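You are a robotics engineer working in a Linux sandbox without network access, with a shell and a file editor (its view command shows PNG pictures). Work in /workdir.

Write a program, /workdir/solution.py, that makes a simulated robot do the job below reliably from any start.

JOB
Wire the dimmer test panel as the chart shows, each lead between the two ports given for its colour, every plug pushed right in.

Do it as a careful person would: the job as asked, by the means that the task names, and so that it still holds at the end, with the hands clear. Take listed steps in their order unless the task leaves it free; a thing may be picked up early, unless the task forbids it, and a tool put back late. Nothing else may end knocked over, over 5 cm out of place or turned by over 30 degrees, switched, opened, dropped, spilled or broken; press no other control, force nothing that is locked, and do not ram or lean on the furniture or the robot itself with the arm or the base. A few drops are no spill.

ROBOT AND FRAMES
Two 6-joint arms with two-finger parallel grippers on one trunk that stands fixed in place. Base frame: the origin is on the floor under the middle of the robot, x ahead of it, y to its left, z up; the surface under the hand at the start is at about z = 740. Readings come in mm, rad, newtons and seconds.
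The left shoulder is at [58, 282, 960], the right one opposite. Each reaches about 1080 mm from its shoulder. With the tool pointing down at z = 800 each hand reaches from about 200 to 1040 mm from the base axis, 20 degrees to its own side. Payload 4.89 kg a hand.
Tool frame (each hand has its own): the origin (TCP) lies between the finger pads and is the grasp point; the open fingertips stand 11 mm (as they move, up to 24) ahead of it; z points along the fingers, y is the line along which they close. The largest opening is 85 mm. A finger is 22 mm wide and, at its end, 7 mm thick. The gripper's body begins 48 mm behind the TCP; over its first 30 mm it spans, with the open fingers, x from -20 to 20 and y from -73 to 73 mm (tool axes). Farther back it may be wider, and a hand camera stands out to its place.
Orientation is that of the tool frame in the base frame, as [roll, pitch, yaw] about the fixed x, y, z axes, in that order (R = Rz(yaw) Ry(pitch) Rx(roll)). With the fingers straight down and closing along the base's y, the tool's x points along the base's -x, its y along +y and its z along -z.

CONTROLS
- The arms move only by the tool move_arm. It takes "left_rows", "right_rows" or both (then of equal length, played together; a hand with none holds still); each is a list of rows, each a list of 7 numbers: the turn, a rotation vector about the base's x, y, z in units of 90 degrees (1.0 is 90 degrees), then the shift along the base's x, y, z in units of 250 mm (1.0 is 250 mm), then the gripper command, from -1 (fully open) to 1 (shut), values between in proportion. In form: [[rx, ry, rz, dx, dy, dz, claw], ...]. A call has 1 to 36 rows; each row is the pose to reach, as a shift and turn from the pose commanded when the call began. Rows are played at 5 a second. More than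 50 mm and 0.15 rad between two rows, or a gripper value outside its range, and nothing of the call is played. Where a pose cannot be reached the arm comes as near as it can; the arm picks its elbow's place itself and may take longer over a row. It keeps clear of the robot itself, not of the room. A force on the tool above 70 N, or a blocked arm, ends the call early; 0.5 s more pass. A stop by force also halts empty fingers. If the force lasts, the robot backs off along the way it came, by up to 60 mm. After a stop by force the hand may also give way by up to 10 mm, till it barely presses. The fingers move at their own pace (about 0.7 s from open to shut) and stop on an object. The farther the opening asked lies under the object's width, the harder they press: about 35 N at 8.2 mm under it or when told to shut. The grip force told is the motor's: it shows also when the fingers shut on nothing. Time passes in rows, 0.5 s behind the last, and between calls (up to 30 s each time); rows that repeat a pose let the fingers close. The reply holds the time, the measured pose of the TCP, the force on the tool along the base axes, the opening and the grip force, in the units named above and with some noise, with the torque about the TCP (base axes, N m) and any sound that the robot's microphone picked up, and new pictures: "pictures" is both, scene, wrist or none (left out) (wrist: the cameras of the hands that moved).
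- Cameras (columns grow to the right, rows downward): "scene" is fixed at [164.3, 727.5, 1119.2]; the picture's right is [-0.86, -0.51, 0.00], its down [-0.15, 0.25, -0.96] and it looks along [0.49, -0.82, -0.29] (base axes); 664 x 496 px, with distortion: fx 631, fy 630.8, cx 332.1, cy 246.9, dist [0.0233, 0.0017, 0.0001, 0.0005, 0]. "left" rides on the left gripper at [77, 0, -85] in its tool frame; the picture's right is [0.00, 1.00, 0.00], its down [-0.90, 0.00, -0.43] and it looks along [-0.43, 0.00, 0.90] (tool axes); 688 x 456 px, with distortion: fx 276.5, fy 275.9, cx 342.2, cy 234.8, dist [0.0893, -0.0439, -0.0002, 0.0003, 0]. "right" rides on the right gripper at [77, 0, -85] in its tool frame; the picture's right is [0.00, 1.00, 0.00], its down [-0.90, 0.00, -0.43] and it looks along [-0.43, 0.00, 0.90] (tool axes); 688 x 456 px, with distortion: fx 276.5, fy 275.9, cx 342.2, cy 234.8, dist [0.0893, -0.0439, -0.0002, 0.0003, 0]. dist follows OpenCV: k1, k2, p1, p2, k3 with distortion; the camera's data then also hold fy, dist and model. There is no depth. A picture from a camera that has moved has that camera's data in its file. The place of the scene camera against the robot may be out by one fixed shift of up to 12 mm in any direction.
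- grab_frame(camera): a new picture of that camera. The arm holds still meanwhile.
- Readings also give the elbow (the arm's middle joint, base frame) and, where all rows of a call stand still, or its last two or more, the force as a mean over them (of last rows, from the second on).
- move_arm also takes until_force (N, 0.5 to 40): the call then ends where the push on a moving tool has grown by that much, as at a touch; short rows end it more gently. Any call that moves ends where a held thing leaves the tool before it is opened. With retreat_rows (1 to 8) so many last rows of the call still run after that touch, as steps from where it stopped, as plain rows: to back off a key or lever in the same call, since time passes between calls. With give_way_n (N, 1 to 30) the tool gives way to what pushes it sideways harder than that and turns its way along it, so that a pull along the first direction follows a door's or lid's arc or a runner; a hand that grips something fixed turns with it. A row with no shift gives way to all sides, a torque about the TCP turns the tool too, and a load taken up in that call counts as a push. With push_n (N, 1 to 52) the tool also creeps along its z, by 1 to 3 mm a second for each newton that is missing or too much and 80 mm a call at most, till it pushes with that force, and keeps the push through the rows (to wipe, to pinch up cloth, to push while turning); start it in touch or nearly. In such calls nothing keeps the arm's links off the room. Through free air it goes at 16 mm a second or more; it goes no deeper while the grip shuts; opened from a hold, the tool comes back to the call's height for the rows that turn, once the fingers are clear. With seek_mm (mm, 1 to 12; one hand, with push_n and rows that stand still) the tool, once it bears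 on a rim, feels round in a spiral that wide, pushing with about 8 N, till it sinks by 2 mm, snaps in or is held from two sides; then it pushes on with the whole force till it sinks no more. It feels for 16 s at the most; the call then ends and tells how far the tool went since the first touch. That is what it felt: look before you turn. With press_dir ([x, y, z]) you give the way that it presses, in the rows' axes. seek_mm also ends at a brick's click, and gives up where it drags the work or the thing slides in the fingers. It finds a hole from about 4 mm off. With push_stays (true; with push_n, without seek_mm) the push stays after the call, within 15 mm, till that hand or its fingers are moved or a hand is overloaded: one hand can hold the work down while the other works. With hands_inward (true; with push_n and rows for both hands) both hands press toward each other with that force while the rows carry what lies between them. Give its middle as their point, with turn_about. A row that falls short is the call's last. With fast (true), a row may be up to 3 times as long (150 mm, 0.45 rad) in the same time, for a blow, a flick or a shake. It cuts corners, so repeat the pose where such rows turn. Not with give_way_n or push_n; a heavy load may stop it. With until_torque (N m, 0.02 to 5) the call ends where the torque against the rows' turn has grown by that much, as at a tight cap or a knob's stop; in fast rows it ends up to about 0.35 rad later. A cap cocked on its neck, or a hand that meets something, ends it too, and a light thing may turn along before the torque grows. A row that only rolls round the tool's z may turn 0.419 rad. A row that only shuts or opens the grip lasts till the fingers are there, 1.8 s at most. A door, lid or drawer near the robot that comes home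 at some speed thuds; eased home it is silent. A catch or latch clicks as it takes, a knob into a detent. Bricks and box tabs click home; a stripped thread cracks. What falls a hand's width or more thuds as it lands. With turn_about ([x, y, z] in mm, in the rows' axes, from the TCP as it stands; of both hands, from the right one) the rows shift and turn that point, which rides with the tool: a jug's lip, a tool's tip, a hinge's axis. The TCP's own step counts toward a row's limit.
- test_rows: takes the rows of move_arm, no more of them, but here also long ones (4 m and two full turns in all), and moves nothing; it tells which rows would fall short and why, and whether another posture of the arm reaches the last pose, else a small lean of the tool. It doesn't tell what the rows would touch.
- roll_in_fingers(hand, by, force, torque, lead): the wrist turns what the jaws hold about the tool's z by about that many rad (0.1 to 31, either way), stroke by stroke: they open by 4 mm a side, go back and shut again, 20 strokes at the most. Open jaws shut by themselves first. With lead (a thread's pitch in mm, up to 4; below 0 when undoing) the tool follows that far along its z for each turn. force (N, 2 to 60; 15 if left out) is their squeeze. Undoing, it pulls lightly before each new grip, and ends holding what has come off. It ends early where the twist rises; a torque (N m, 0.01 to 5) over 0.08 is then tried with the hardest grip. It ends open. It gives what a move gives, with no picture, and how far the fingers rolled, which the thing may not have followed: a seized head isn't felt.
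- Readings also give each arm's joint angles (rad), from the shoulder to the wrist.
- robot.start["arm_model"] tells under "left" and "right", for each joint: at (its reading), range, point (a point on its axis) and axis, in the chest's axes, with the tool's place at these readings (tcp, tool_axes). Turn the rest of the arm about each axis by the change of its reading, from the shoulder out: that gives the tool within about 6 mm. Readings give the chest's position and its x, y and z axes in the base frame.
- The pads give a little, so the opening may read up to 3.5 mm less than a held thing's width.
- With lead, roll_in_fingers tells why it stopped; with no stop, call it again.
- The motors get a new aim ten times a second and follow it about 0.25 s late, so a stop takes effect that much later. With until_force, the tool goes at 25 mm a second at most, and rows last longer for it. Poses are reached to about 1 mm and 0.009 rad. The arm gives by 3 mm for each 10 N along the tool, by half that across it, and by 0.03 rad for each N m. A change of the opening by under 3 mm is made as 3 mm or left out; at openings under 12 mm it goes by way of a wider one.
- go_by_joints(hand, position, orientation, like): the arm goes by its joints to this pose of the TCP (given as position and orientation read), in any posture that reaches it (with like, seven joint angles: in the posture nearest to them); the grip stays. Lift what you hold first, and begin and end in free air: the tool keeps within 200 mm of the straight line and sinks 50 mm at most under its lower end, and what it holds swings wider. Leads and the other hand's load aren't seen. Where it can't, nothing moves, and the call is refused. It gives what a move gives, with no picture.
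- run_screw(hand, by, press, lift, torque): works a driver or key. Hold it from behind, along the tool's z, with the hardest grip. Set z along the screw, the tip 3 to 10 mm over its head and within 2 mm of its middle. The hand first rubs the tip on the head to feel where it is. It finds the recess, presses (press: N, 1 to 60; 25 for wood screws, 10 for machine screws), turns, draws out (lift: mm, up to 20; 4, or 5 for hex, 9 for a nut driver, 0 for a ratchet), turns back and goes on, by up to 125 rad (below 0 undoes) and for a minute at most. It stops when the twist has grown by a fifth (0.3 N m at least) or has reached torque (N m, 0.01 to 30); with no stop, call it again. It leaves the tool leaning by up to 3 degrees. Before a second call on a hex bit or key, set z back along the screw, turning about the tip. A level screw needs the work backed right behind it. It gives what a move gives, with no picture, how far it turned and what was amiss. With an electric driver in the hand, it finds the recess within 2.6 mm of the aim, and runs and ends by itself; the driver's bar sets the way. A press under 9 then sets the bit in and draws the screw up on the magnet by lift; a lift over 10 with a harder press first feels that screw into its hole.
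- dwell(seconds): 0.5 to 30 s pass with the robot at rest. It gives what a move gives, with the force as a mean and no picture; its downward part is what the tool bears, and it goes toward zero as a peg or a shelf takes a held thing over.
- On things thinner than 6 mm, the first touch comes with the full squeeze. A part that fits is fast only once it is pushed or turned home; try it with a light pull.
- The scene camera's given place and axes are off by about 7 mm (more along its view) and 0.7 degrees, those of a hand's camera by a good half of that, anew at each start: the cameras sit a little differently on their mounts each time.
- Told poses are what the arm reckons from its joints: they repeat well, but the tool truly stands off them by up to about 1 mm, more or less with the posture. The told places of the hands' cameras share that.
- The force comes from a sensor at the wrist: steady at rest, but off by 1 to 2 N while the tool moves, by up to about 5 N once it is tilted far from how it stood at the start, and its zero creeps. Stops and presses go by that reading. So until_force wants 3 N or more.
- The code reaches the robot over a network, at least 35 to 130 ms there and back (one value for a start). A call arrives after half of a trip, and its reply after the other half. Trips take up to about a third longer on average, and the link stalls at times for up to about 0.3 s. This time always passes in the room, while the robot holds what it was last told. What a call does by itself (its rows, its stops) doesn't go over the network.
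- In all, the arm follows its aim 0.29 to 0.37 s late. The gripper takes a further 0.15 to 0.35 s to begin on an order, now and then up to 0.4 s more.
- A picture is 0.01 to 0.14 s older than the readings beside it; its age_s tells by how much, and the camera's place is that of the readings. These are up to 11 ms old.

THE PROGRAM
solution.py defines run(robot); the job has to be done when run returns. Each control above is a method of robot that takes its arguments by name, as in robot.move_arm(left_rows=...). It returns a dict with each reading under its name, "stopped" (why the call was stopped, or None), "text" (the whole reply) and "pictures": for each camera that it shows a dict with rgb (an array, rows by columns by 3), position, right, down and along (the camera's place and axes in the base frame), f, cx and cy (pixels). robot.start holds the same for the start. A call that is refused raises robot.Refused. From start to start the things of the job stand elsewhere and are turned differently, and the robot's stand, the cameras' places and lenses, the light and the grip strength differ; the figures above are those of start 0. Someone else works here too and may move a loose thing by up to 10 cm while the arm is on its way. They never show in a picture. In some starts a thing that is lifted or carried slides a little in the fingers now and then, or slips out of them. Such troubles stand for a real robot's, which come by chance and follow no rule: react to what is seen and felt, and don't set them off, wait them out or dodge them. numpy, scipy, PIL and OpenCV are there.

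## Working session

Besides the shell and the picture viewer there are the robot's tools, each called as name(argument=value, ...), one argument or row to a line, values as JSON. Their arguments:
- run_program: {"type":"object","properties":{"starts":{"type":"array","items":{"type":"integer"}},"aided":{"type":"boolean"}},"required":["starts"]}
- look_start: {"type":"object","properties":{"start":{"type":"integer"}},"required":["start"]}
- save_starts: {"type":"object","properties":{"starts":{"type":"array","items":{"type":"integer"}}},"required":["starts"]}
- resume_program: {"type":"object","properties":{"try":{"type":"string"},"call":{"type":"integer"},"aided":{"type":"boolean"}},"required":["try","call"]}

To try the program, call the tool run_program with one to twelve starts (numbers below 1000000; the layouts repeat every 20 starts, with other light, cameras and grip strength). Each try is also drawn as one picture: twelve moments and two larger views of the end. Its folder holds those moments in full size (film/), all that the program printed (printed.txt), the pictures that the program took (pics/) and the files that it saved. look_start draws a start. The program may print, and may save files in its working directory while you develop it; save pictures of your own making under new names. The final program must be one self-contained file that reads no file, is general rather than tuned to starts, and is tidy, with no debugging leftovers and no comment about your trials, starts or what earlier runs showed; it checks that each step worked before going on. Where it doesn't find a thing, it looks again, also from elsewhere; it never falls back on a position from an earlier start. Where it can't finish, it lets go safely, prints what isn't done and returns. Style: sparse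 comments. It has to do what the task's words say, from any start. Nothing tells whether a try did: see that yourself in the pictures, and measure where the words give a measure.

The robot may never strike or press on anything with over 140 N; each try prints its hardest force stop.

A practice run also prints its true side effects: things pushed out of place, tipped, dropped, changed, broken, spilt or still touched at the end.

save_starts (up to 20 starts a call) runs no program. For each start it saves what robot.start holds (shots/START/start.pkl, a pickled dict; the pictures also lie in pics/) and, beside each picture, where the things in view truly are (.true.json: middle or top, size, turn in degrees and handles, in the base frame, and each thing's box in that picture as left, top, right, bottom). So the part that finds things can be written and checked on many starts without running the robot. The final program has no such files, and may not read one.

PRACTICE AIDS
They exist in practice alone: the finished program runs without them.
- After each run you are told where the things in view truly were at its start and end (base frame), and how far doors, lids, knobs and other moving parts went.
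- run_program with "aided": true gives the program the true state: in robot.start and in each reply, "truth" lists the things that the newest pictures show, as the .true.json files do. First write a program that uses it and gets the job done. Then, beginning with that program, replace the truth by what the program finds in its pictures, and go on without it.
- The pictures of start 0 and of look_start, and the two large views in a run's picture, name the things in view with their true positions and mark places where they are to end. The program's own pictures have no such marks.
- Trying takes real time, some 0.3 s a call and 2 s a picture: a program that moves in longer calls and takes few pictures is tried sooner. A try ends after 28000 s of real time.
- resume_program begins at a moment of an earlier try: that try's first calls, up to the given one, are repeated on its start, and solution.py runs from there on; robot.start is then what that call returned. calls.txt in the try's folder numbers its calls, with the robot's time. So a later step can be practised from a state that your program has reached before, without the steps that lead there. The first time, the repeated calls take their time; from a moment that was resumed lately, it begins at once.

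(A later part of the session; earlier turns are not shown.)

View /workdir/pics/m0.png

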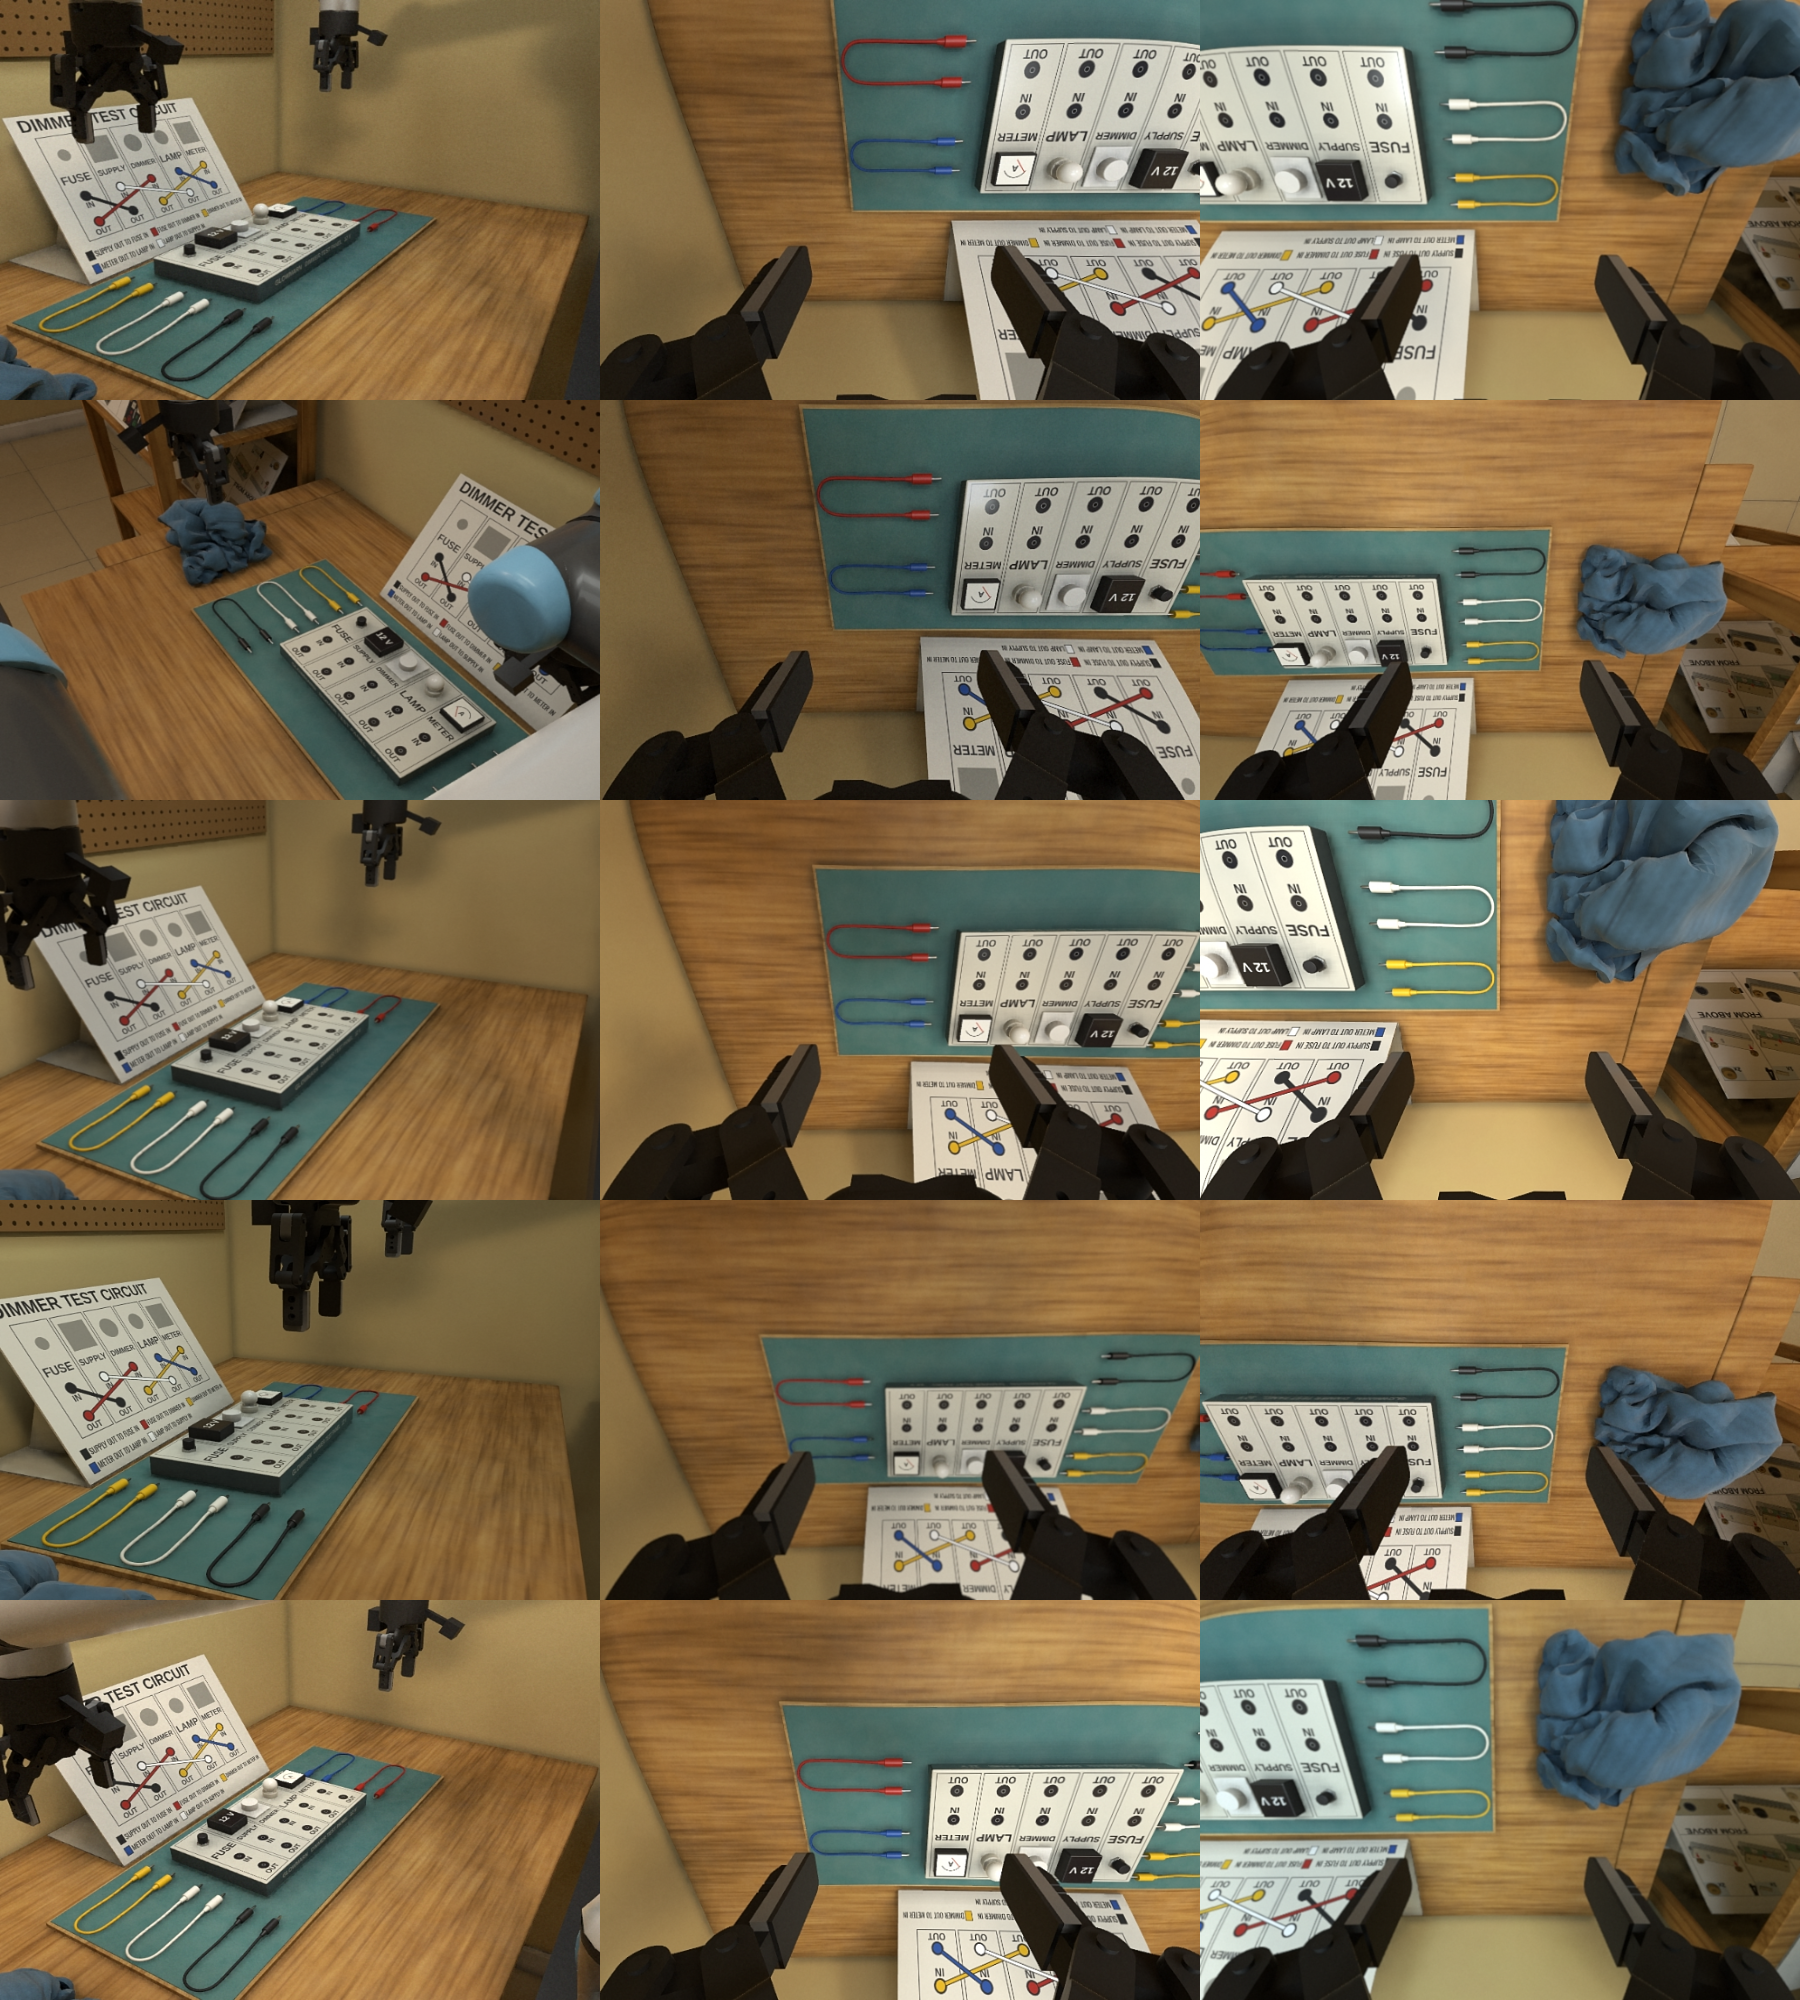

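View /workdir/pics/m1.png

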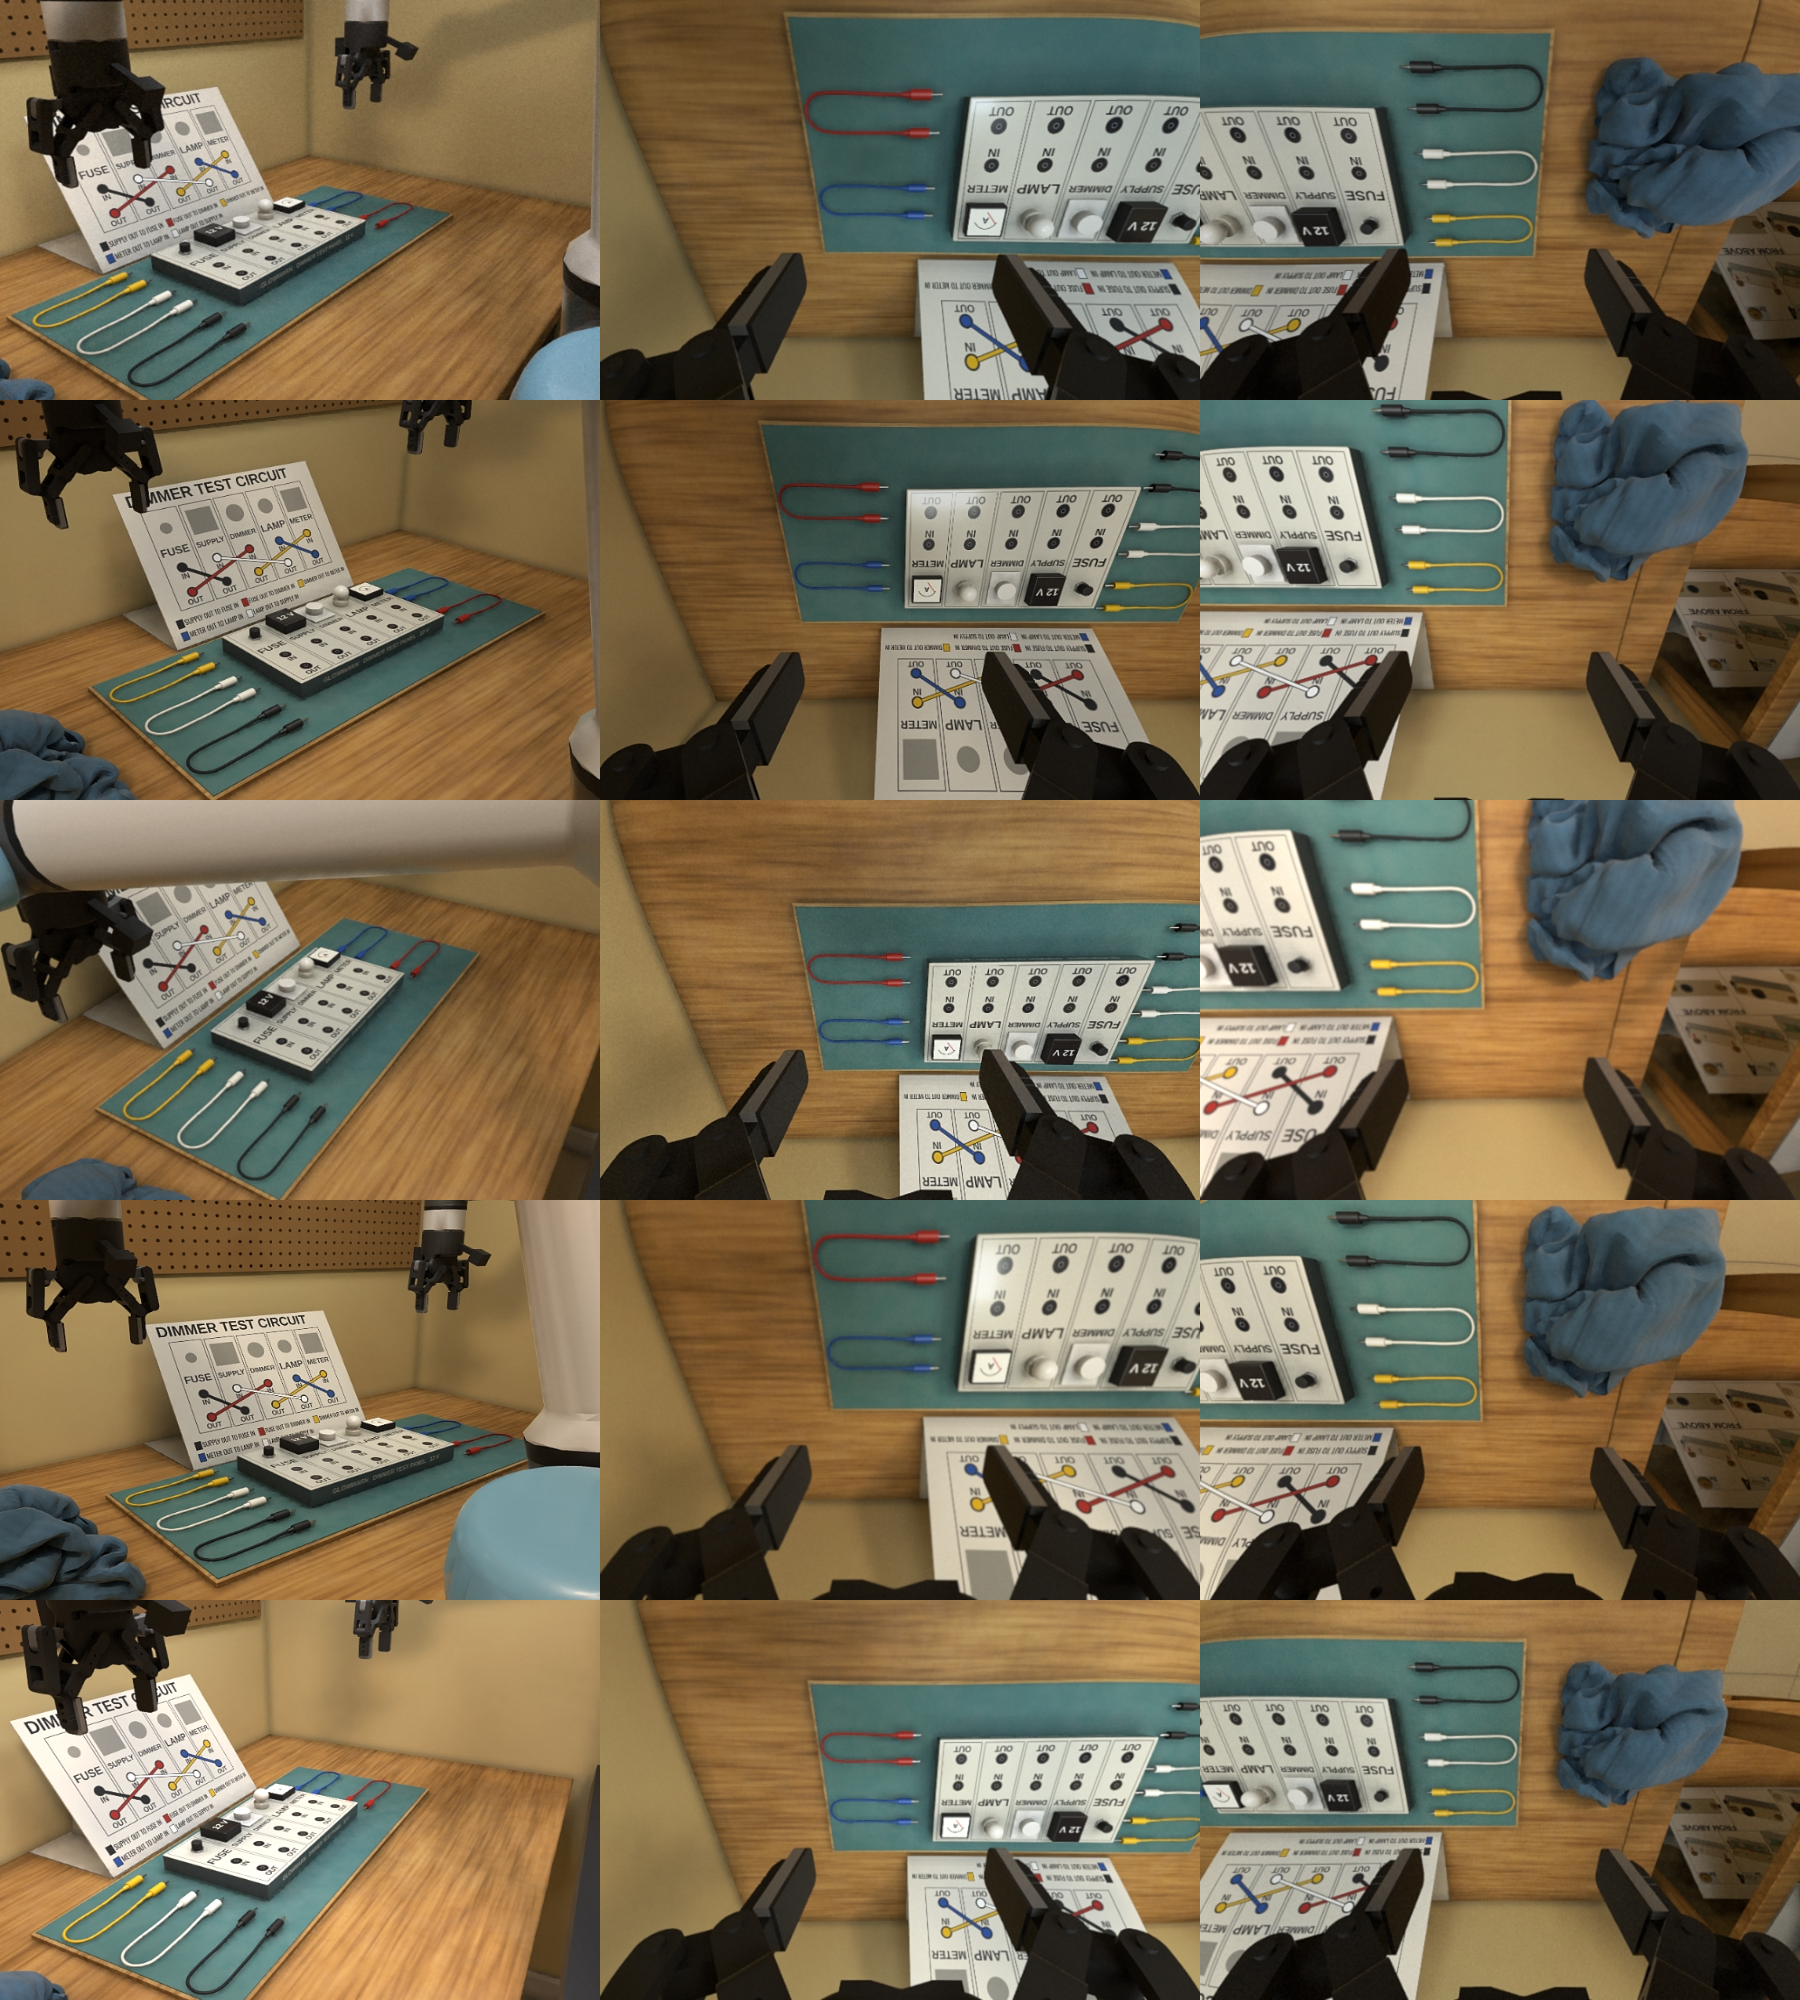

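View /workdir/pics/m2.png

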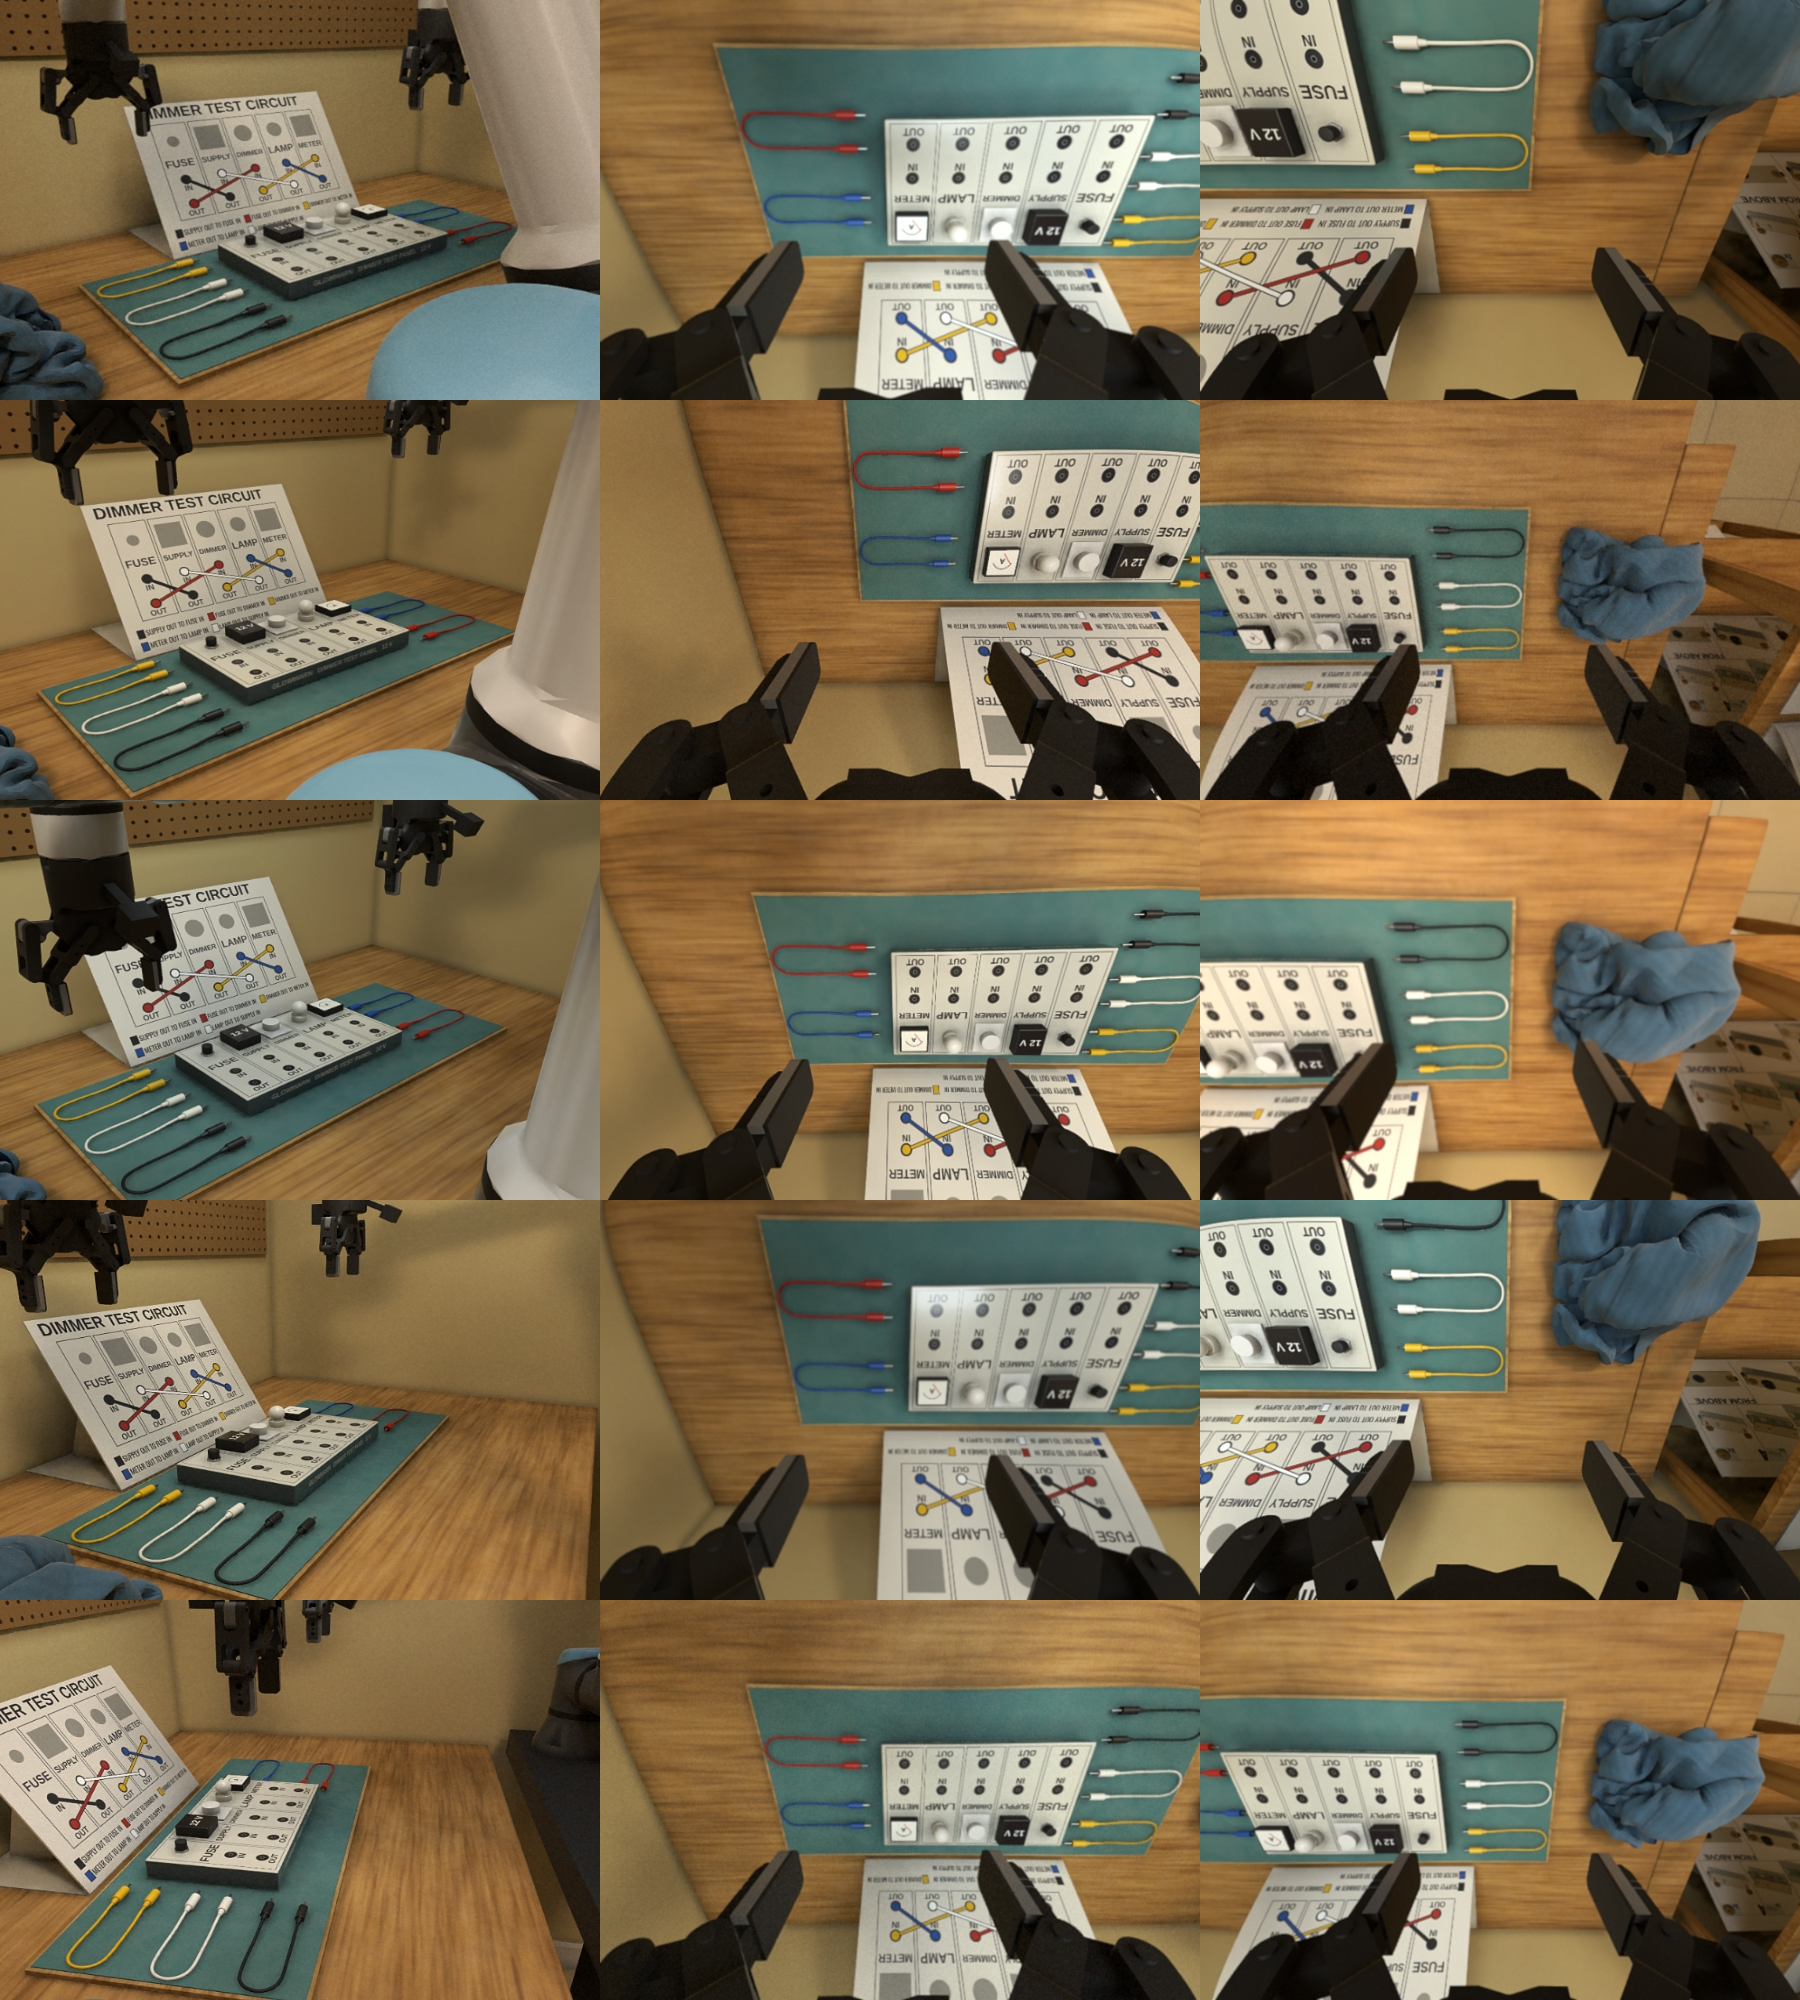

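View /workdir/pics/m3.png

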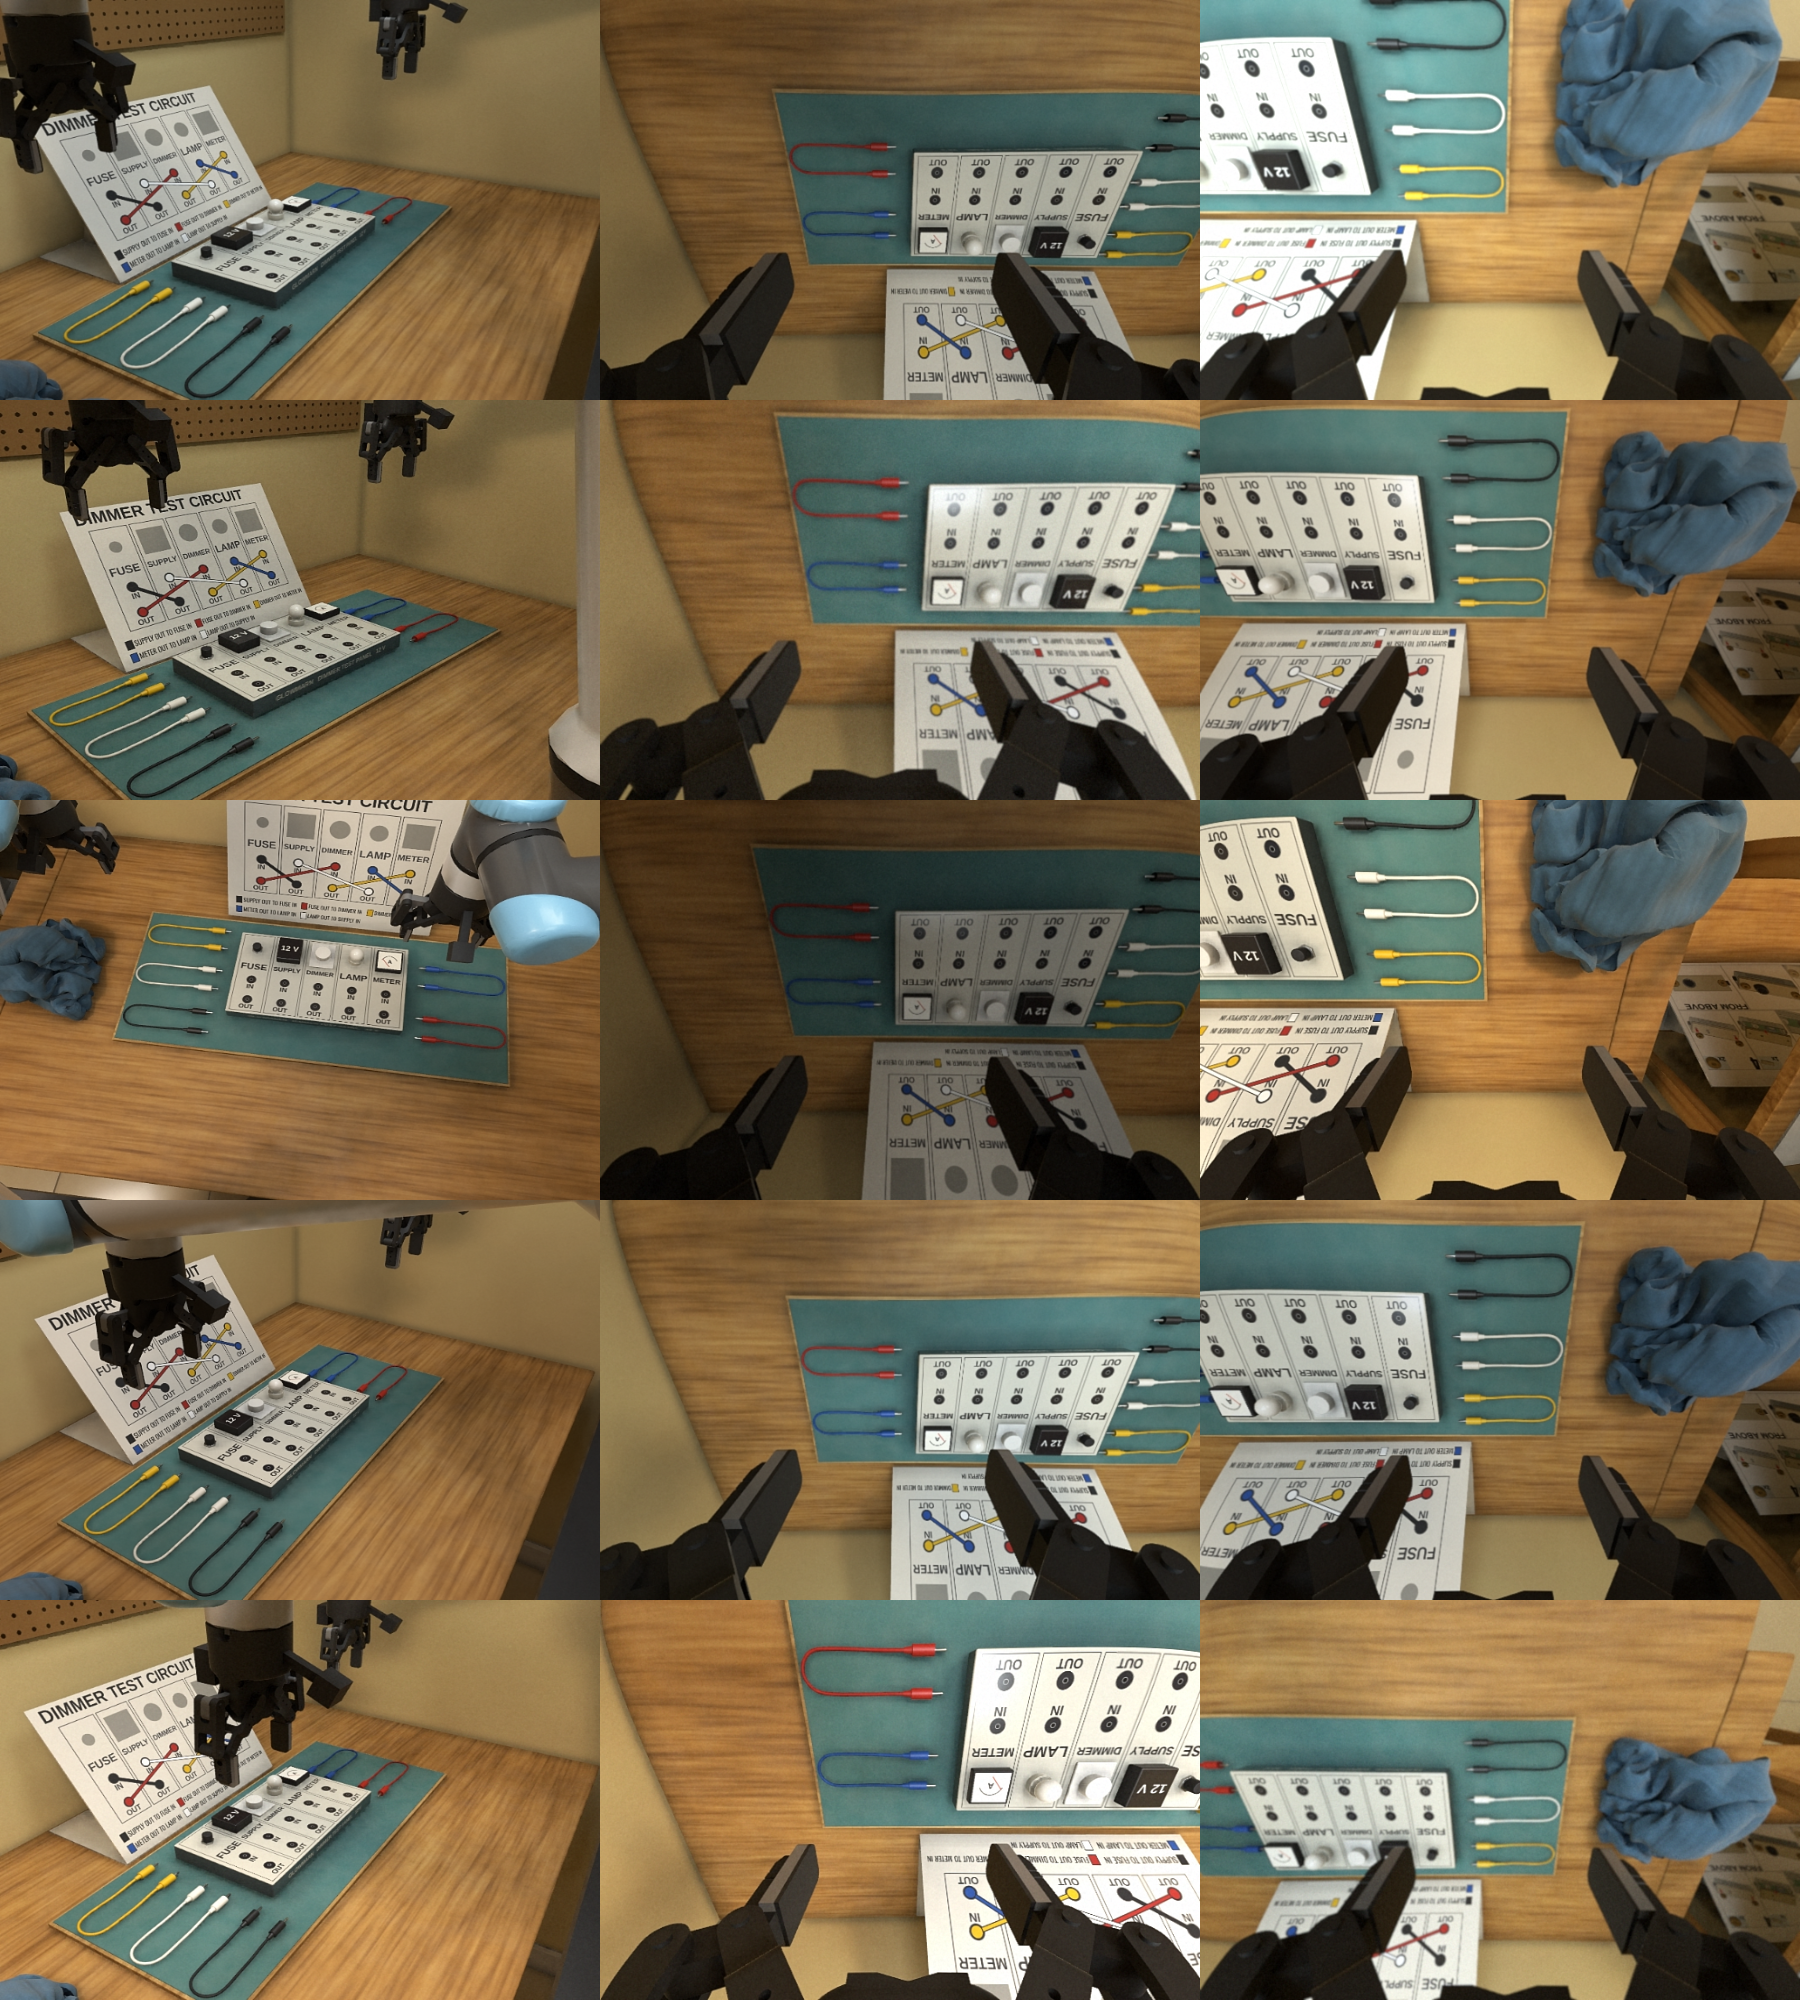

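```bash
cd /workdir; python3 -c "
import json,pickle
for s in range(20):
    T={}
    for c in ['scene','left','right']:
        for t in json.load(open(f'shots/{s}/pics/000_{c}.true.json'))['things']:
            T[(t['name'],tuple(t['centre']))]=t
    print(s,[ (k[0][:3],)+tuple(int(v) for v in k[1]) for k in T if 'plug' in k[0]], set(k[0] for k in T if 'plug' not in k[0] and 'lead' not in k[0]))
    d=pickle.load(open(f'shots/{s}/start.pkl','rb'))
    print('    ',d['chest position'],d['left_position'],d['right_position'], d['arm_model']['left']['point'][0])
"

```

```text
0 [('bla', 502, 214, 757), ('bla', 546, 214, 757), ('red', 542, -208, 757), ('red', 586, -208, 757), ('yel', 702, 214, 757), ('yel', 746, 214, 757), ('blu', 662, -208, 757), ('blu', 706, -208, 757), ('whi', 602, 214, 757), ('whi', 646, 214, 757)] {'blue t-shirt'}
     [-0.1, 0.0, 960.0] [662.9, 277.6, 1021.7] [665.9, -284.6, 1043.0] [60.0, 420.0, 0.0]
1 [('bla', 502, 214, 757), ('bla', 546, 214, 757), ('red', 542, -208, 757), ('red', 586, -208, 757), ('yel', 702, 214, 757), ('yel', 746, 214, 757), ('blu', 662, -208, 757), ('blu', 706, -208, 757), ('whi', 602, 214, 757), ('whi', 646, 214, 757)] {'dimmer test panel'}
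     [0.0, 0.1, 960.0] [487.3, 276.7, 1106.2] [632.1, -249.1, 1038.8] [60.0, 420.0, 0.0]
2 [('bla', 502, 214, 757), ('bla', 546, 214, 757), ('red', 542, -208, 757), ('red', 586, -208, 757), ('yel', 702, 214, 757), ('yel', 746, 214, 757), ('blu', 662, -208, 757), ('blu', 706, -208, 757), ('whi', 602, 214, 757), ('whi', 646, 214, 757)] {'blue t-shirt'}
     [0.1, 0.1, 959.9] [680.0, 370.1, 1026.4] [566.9, -246.6, 1047.5] [60.0, 420.0, 0.0]
3 [('bla', 552, 164, 757), ('bla', 596, 164, 757), ('red', 592, -258, 757), ('red', 636, -258, 757), ('yel', 752, 164, 757), ('yel', 796, 164, 757), ('blu', 712, -258, 757), ('blu', 756, -258, 757), ('whi', 652, 164, 757), ('whi', 696, 164, 757)] {'dimmer test panel'}
     [-0.2, 0.1, 959.9] [516.2, 217.4, 1030.7] [527.0, -191.8, 1076.0] [60.0, 420.0, 0.0]
4 [('bla', 502, 214, 757), ('bla', 546, 214, 757), ('red', 542, -208, 757), ('red', 586, -208, 757), ('yel', 702, 214, 757), ('yel', 746, 214, 757), ('blu', 662, -208, 757), ('blu', 706, -208, 757), ('whi', 602, 214, 757), ('whi', 646, 214, 757)] {'blue t-shirt'}
     [-0.0, 0.0, 959.8] [633.1, 378.7, 1037.8] [523.0, -202.5, 1025.1] [60.0, 420.0, 0.0]
5 [('bla', 502, 214, 757), ('bla', 546, 214, 757), ('red', 542, -208, 757), ('red', 586, -208, 757), ('yel', 702, 214, 757), ('yel', 746, 214, 757), ('blu', 662, -208, 757), ('blu', 706, -208, 757), ('whi', 602, 214, 757), ('whi', 646, 214, 757)] {'blue t-shirt'}
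     [0.0, 0.2, 960.0] [596.8, 309.1, 1004.0] [608.8, -239.9, 1006.4] [60.0, 420.0, 0.0]
6 [('bla', 502, 214, 757), ('bla', 546, 214, 757), ('red', 542, -208, 757), ('red', 586, -208, 757), ('yel', 702, 214, 757), ('yel', 746, 214, 757), ('blu', 662, -208, 757), ('blu', 706, -208, 757), ('whi', 602, 214, 757), ('whi', 646, 214, 757)] {'blue t-shirt'}
     [0.1, -0.0, 959.8] [661.9, 357.0, 1071.2] [616.9, -177.6, 1091.6] [60.0, 420.0, 0.0]
7 [('bla', 502, 214, 757), ('bla', 546, 214, 757), ('red', 542, -208, 757), ('red', 586, -208, 757), ('yel', 702, 214, 757), ('yel', 746, 214, 757), ('blu', 662, -208, 757), ('blu', 706, -208, 757), ('whi', 602, 214, 757), ('whi', 646, 214, 757)] {'blue t-shirt'}
     [0.0, 0.1, 960.2] [678.3, 392.8, 1037.2] [519.5, -210.5, 1060.6] [60.0, 420.0, 0.0]
8 [('bla', 502, 214, 757), ('bla', 546, 214, 757), ('red', 542, -208, 757), ('red', 586, -208, 757), ('yel', 702, 214, 757), ('yel', 746, 214, 757), ('blu', 662, -208, 757), ('blu', 706, -208, 757), ('whi', 602, 214, 757), ('whi', 646, 214, 757)] {'blue t-shirt'}
     [0.0, 0.1, 960.0] [655.4, 405.6, 1034.4] [672.3, -250.6, 1035.8] [60.0, 420.0, 0.0]
9 [('bla', 502, 214, 757), ('bla', 546, 214, 757), ('red', 542, -208, 757), ('red', 586, -208, 757), ('yel', 702, 214, 757), ('yel', 746, 214, 757), ('blu', 662, -208, 757), ('blu', 706, -208, 757), ('whi', 602, 214, 757), ('whi', 646, 214, 757)] {'blue t-shirt'}
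     [0.1, 0.2, 960.0] [604.1, 335.3, 1097.0] [552.2, -226.1, 1086.0] [60.0, 420.0, 0.0]
10 [('bla', 502, 214, 757), ('bla', 546, 214, 757), ('red', 542, -208, 757), ('red', 586, -208, 757), ('yel', 702, 214, 757), ('yel', 746, 214, 757), ('blu', 662, -208, 757), ('blu', 706, -208, 757), ('whi', 602, 214, 757), ('whi', 646, 214, 757)] {'dimmer test panel'}
     [-0.1, -0.1, 960.0] [721.0, 326.4, 1004.5] [579.0, -147.1, 1024.6] [60.0, 420.0, 0.0]
11 [('bla', 502, 214, 757), ('bla', 546, 214, 757), ('red', 542, -208, 757), ('red', 586, -208, 757), ('yel', 702, 214, 757), ('yel', 746, 214, 757), ('blu', 662, -208, 757), ('blu', 706, -208, 757), ('whi', 602, 214, 757), ('whi', 646, 214, 757)] {'blue t-shirt'}
     [-0.0, 0.0, 959.9] [517.4, 318.5, 1099.9] [663.1, -287.5, 1093.4] [60.0, 420.0, 0.0]
12 [('bla', 502, 214, 757), ('bla', 546, 214, 757), ('red', 542, -208, 757), ('red', 586, -208, 757), ('yel', 702, 214, 757), ('yel', 746, 214, 757), ('blu', 662, -208, 757), ('blu', 706, -208, 757), ('whi', 602, 214, 757), ('whi', 646, 214, 757)] {'blue t-shirt'}
     [0.1, -0.1, 960.0] [526.5, 339.9, 1023.6] [539.8, -149.8, 1065.8] [60.0, 420.0, 0.0]
13 [('bla', 502, 214, 757), ('bla', 546, 214, 757), ('red', 542, -208, 757), ('red', 586, -208, 757), ('yel', 702, 214, 757), ('yel', 746, 214, 757), ('blu', 662, -208, 757), ('blu', 706, -208, 757), ('whi', 602, 214, 757), ('whi', 646, 214, 757)] {'blue t-shirt'}
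     [-0.1, 0.1, 960.0] [692.4, 357.1, 1062.5] [624.1, -179.9, 1074.6] [60.0, 420.0, 0.0]
14 [('bla', 502, 214, 757), ('bla', 546, 214, 757), ('red', 542, -208, 757), ('red', 586, -208, 757), ('yel', 702, 214, 757), ('yel', 746, 214, 757), ('blu', 662, -208, 757), ('blu', 706, -208, 757), ('whi', 602, 214, 757), ('whi', 646, 214, 757)] {'dimmer test panel'}
     [0.1, 0.0, 960.2] [531.7, 269.3, 1078.5] [542.2, -139.9, 1086.9] [60.0, 420.0, 0.0]
15 [('bla', 502, 214, 757), ('bla', 546, 214, 757), ('red', 542, -208, 757), ('red', 586, -208, 757), ('yel', 702, 214, 757), ('yel', 746, 214, 757), ('blu', 662, -208, 757), ('blu', 706, -208, 757), ('whi', 602, 214, 757), ('whi', 646, 214, 757)] {'blue t-shirt'}
     [0.0, -0.1, 960.1] [670.4, 353.1, 1034.1] [527.4, -188.9, 1071.9] [60.0, 420.0, 0.0]
16 [('bla', 502, 214, 757), ('bla', 546, 214, 757), ('red', 542, -208, 757), ('red', 586, -208, 757), ('yel', 702, 214, 757), ('yel', 746, 214, 757), ('blu', 662, -208, 757), ('blu', 706, -208, 757), ('whi', 602, 214, 757), ('whi', 646, 214, 757)] {'dimmer test panel'}
     [0.0, -0.1, 960.1] [629.6, 276.7, 1082.4] [622.7, -210.0, 1066.2] [60.0, 420.0, 0.0]
17 [('bla', 502, 214, 757), ('bla', 546, 214, 757), ('red', 542, -208, 757), ('red', 586, -208, 757), ('yel', 702, 214, 757), ('yel', 746, 214, 757), ('blu', 662, -208, 757), ('blu', 706, -208, 757), ('whi', 602, 214, 757), ('whi', 646, 214, 757)] {'blue t-shirt'}
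     [0.0, -0.1, 960.0] [688.1, 390.0, 1039.2] [593.0, -157.5, 1083.5] [60.0, 420.0, 0.0]
18 [('bla', 502, 214, 757), ('bla', 546, 214, 757), ('red', 542, -208, 757), ('red', 586, -208, 757), ('yel', 702, 214, 757), ('yel', 746, 214, 757), ('blu', 662, -208, 757), ('blu', 706, -208, 757), ('whi', 602, 214, 757), ('whi', 646, 214, 757)] {'dimmer test panel'}
     [-0.0, 0.2, 960.0] [620.0, 262.0, 1045.4] [524.9, -196.0, 1082.3] [60.0, 420.0, 0.0]
19 [('bla', 502, 214, 757), ('bla', 546, 214, 757), ('red', 542, -208, 757), ('red', 586, -208, 757), ('yel', 702, 214, 757), ('yel', 746, 214, 757), ('blu', 662, -208, 757), ('blu', 706, -208, 757), ('whi', 602, 214, 757), ('whi', 646, 214, 757)] {'dimmer test panel'}
     [0.0, -0.0, 959.9] [500.6, 252.8, 1069.9] [655.6, -242.7, 1002.4] [60.0, 420.0, 0.0]
```

```bash
cd /workdir; python3 -c "
import pickle,cv2,numpy as np
d=pickle.load(open('shots/19/start.pkl','rb'))
a=d['pictures']['right']['rgb'][20:260,220:600,::-1]
d=pickle.load(open('shots/16/start.pkl','rb'))
b=d['pictures']['scene']['rgb'][90:400,50:480,::-1]
a=cv2.resize(a,(1290,815),interpolation=cv2.INTER_CUBIC);b=cv2.resize(b,None,fx=3,fy=3,interpolation=cv2.INTER_CUBIC)
cv2.imwrite('pics/z.png',np.vstack([a,b]))
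"

```

```text
(no output)
```

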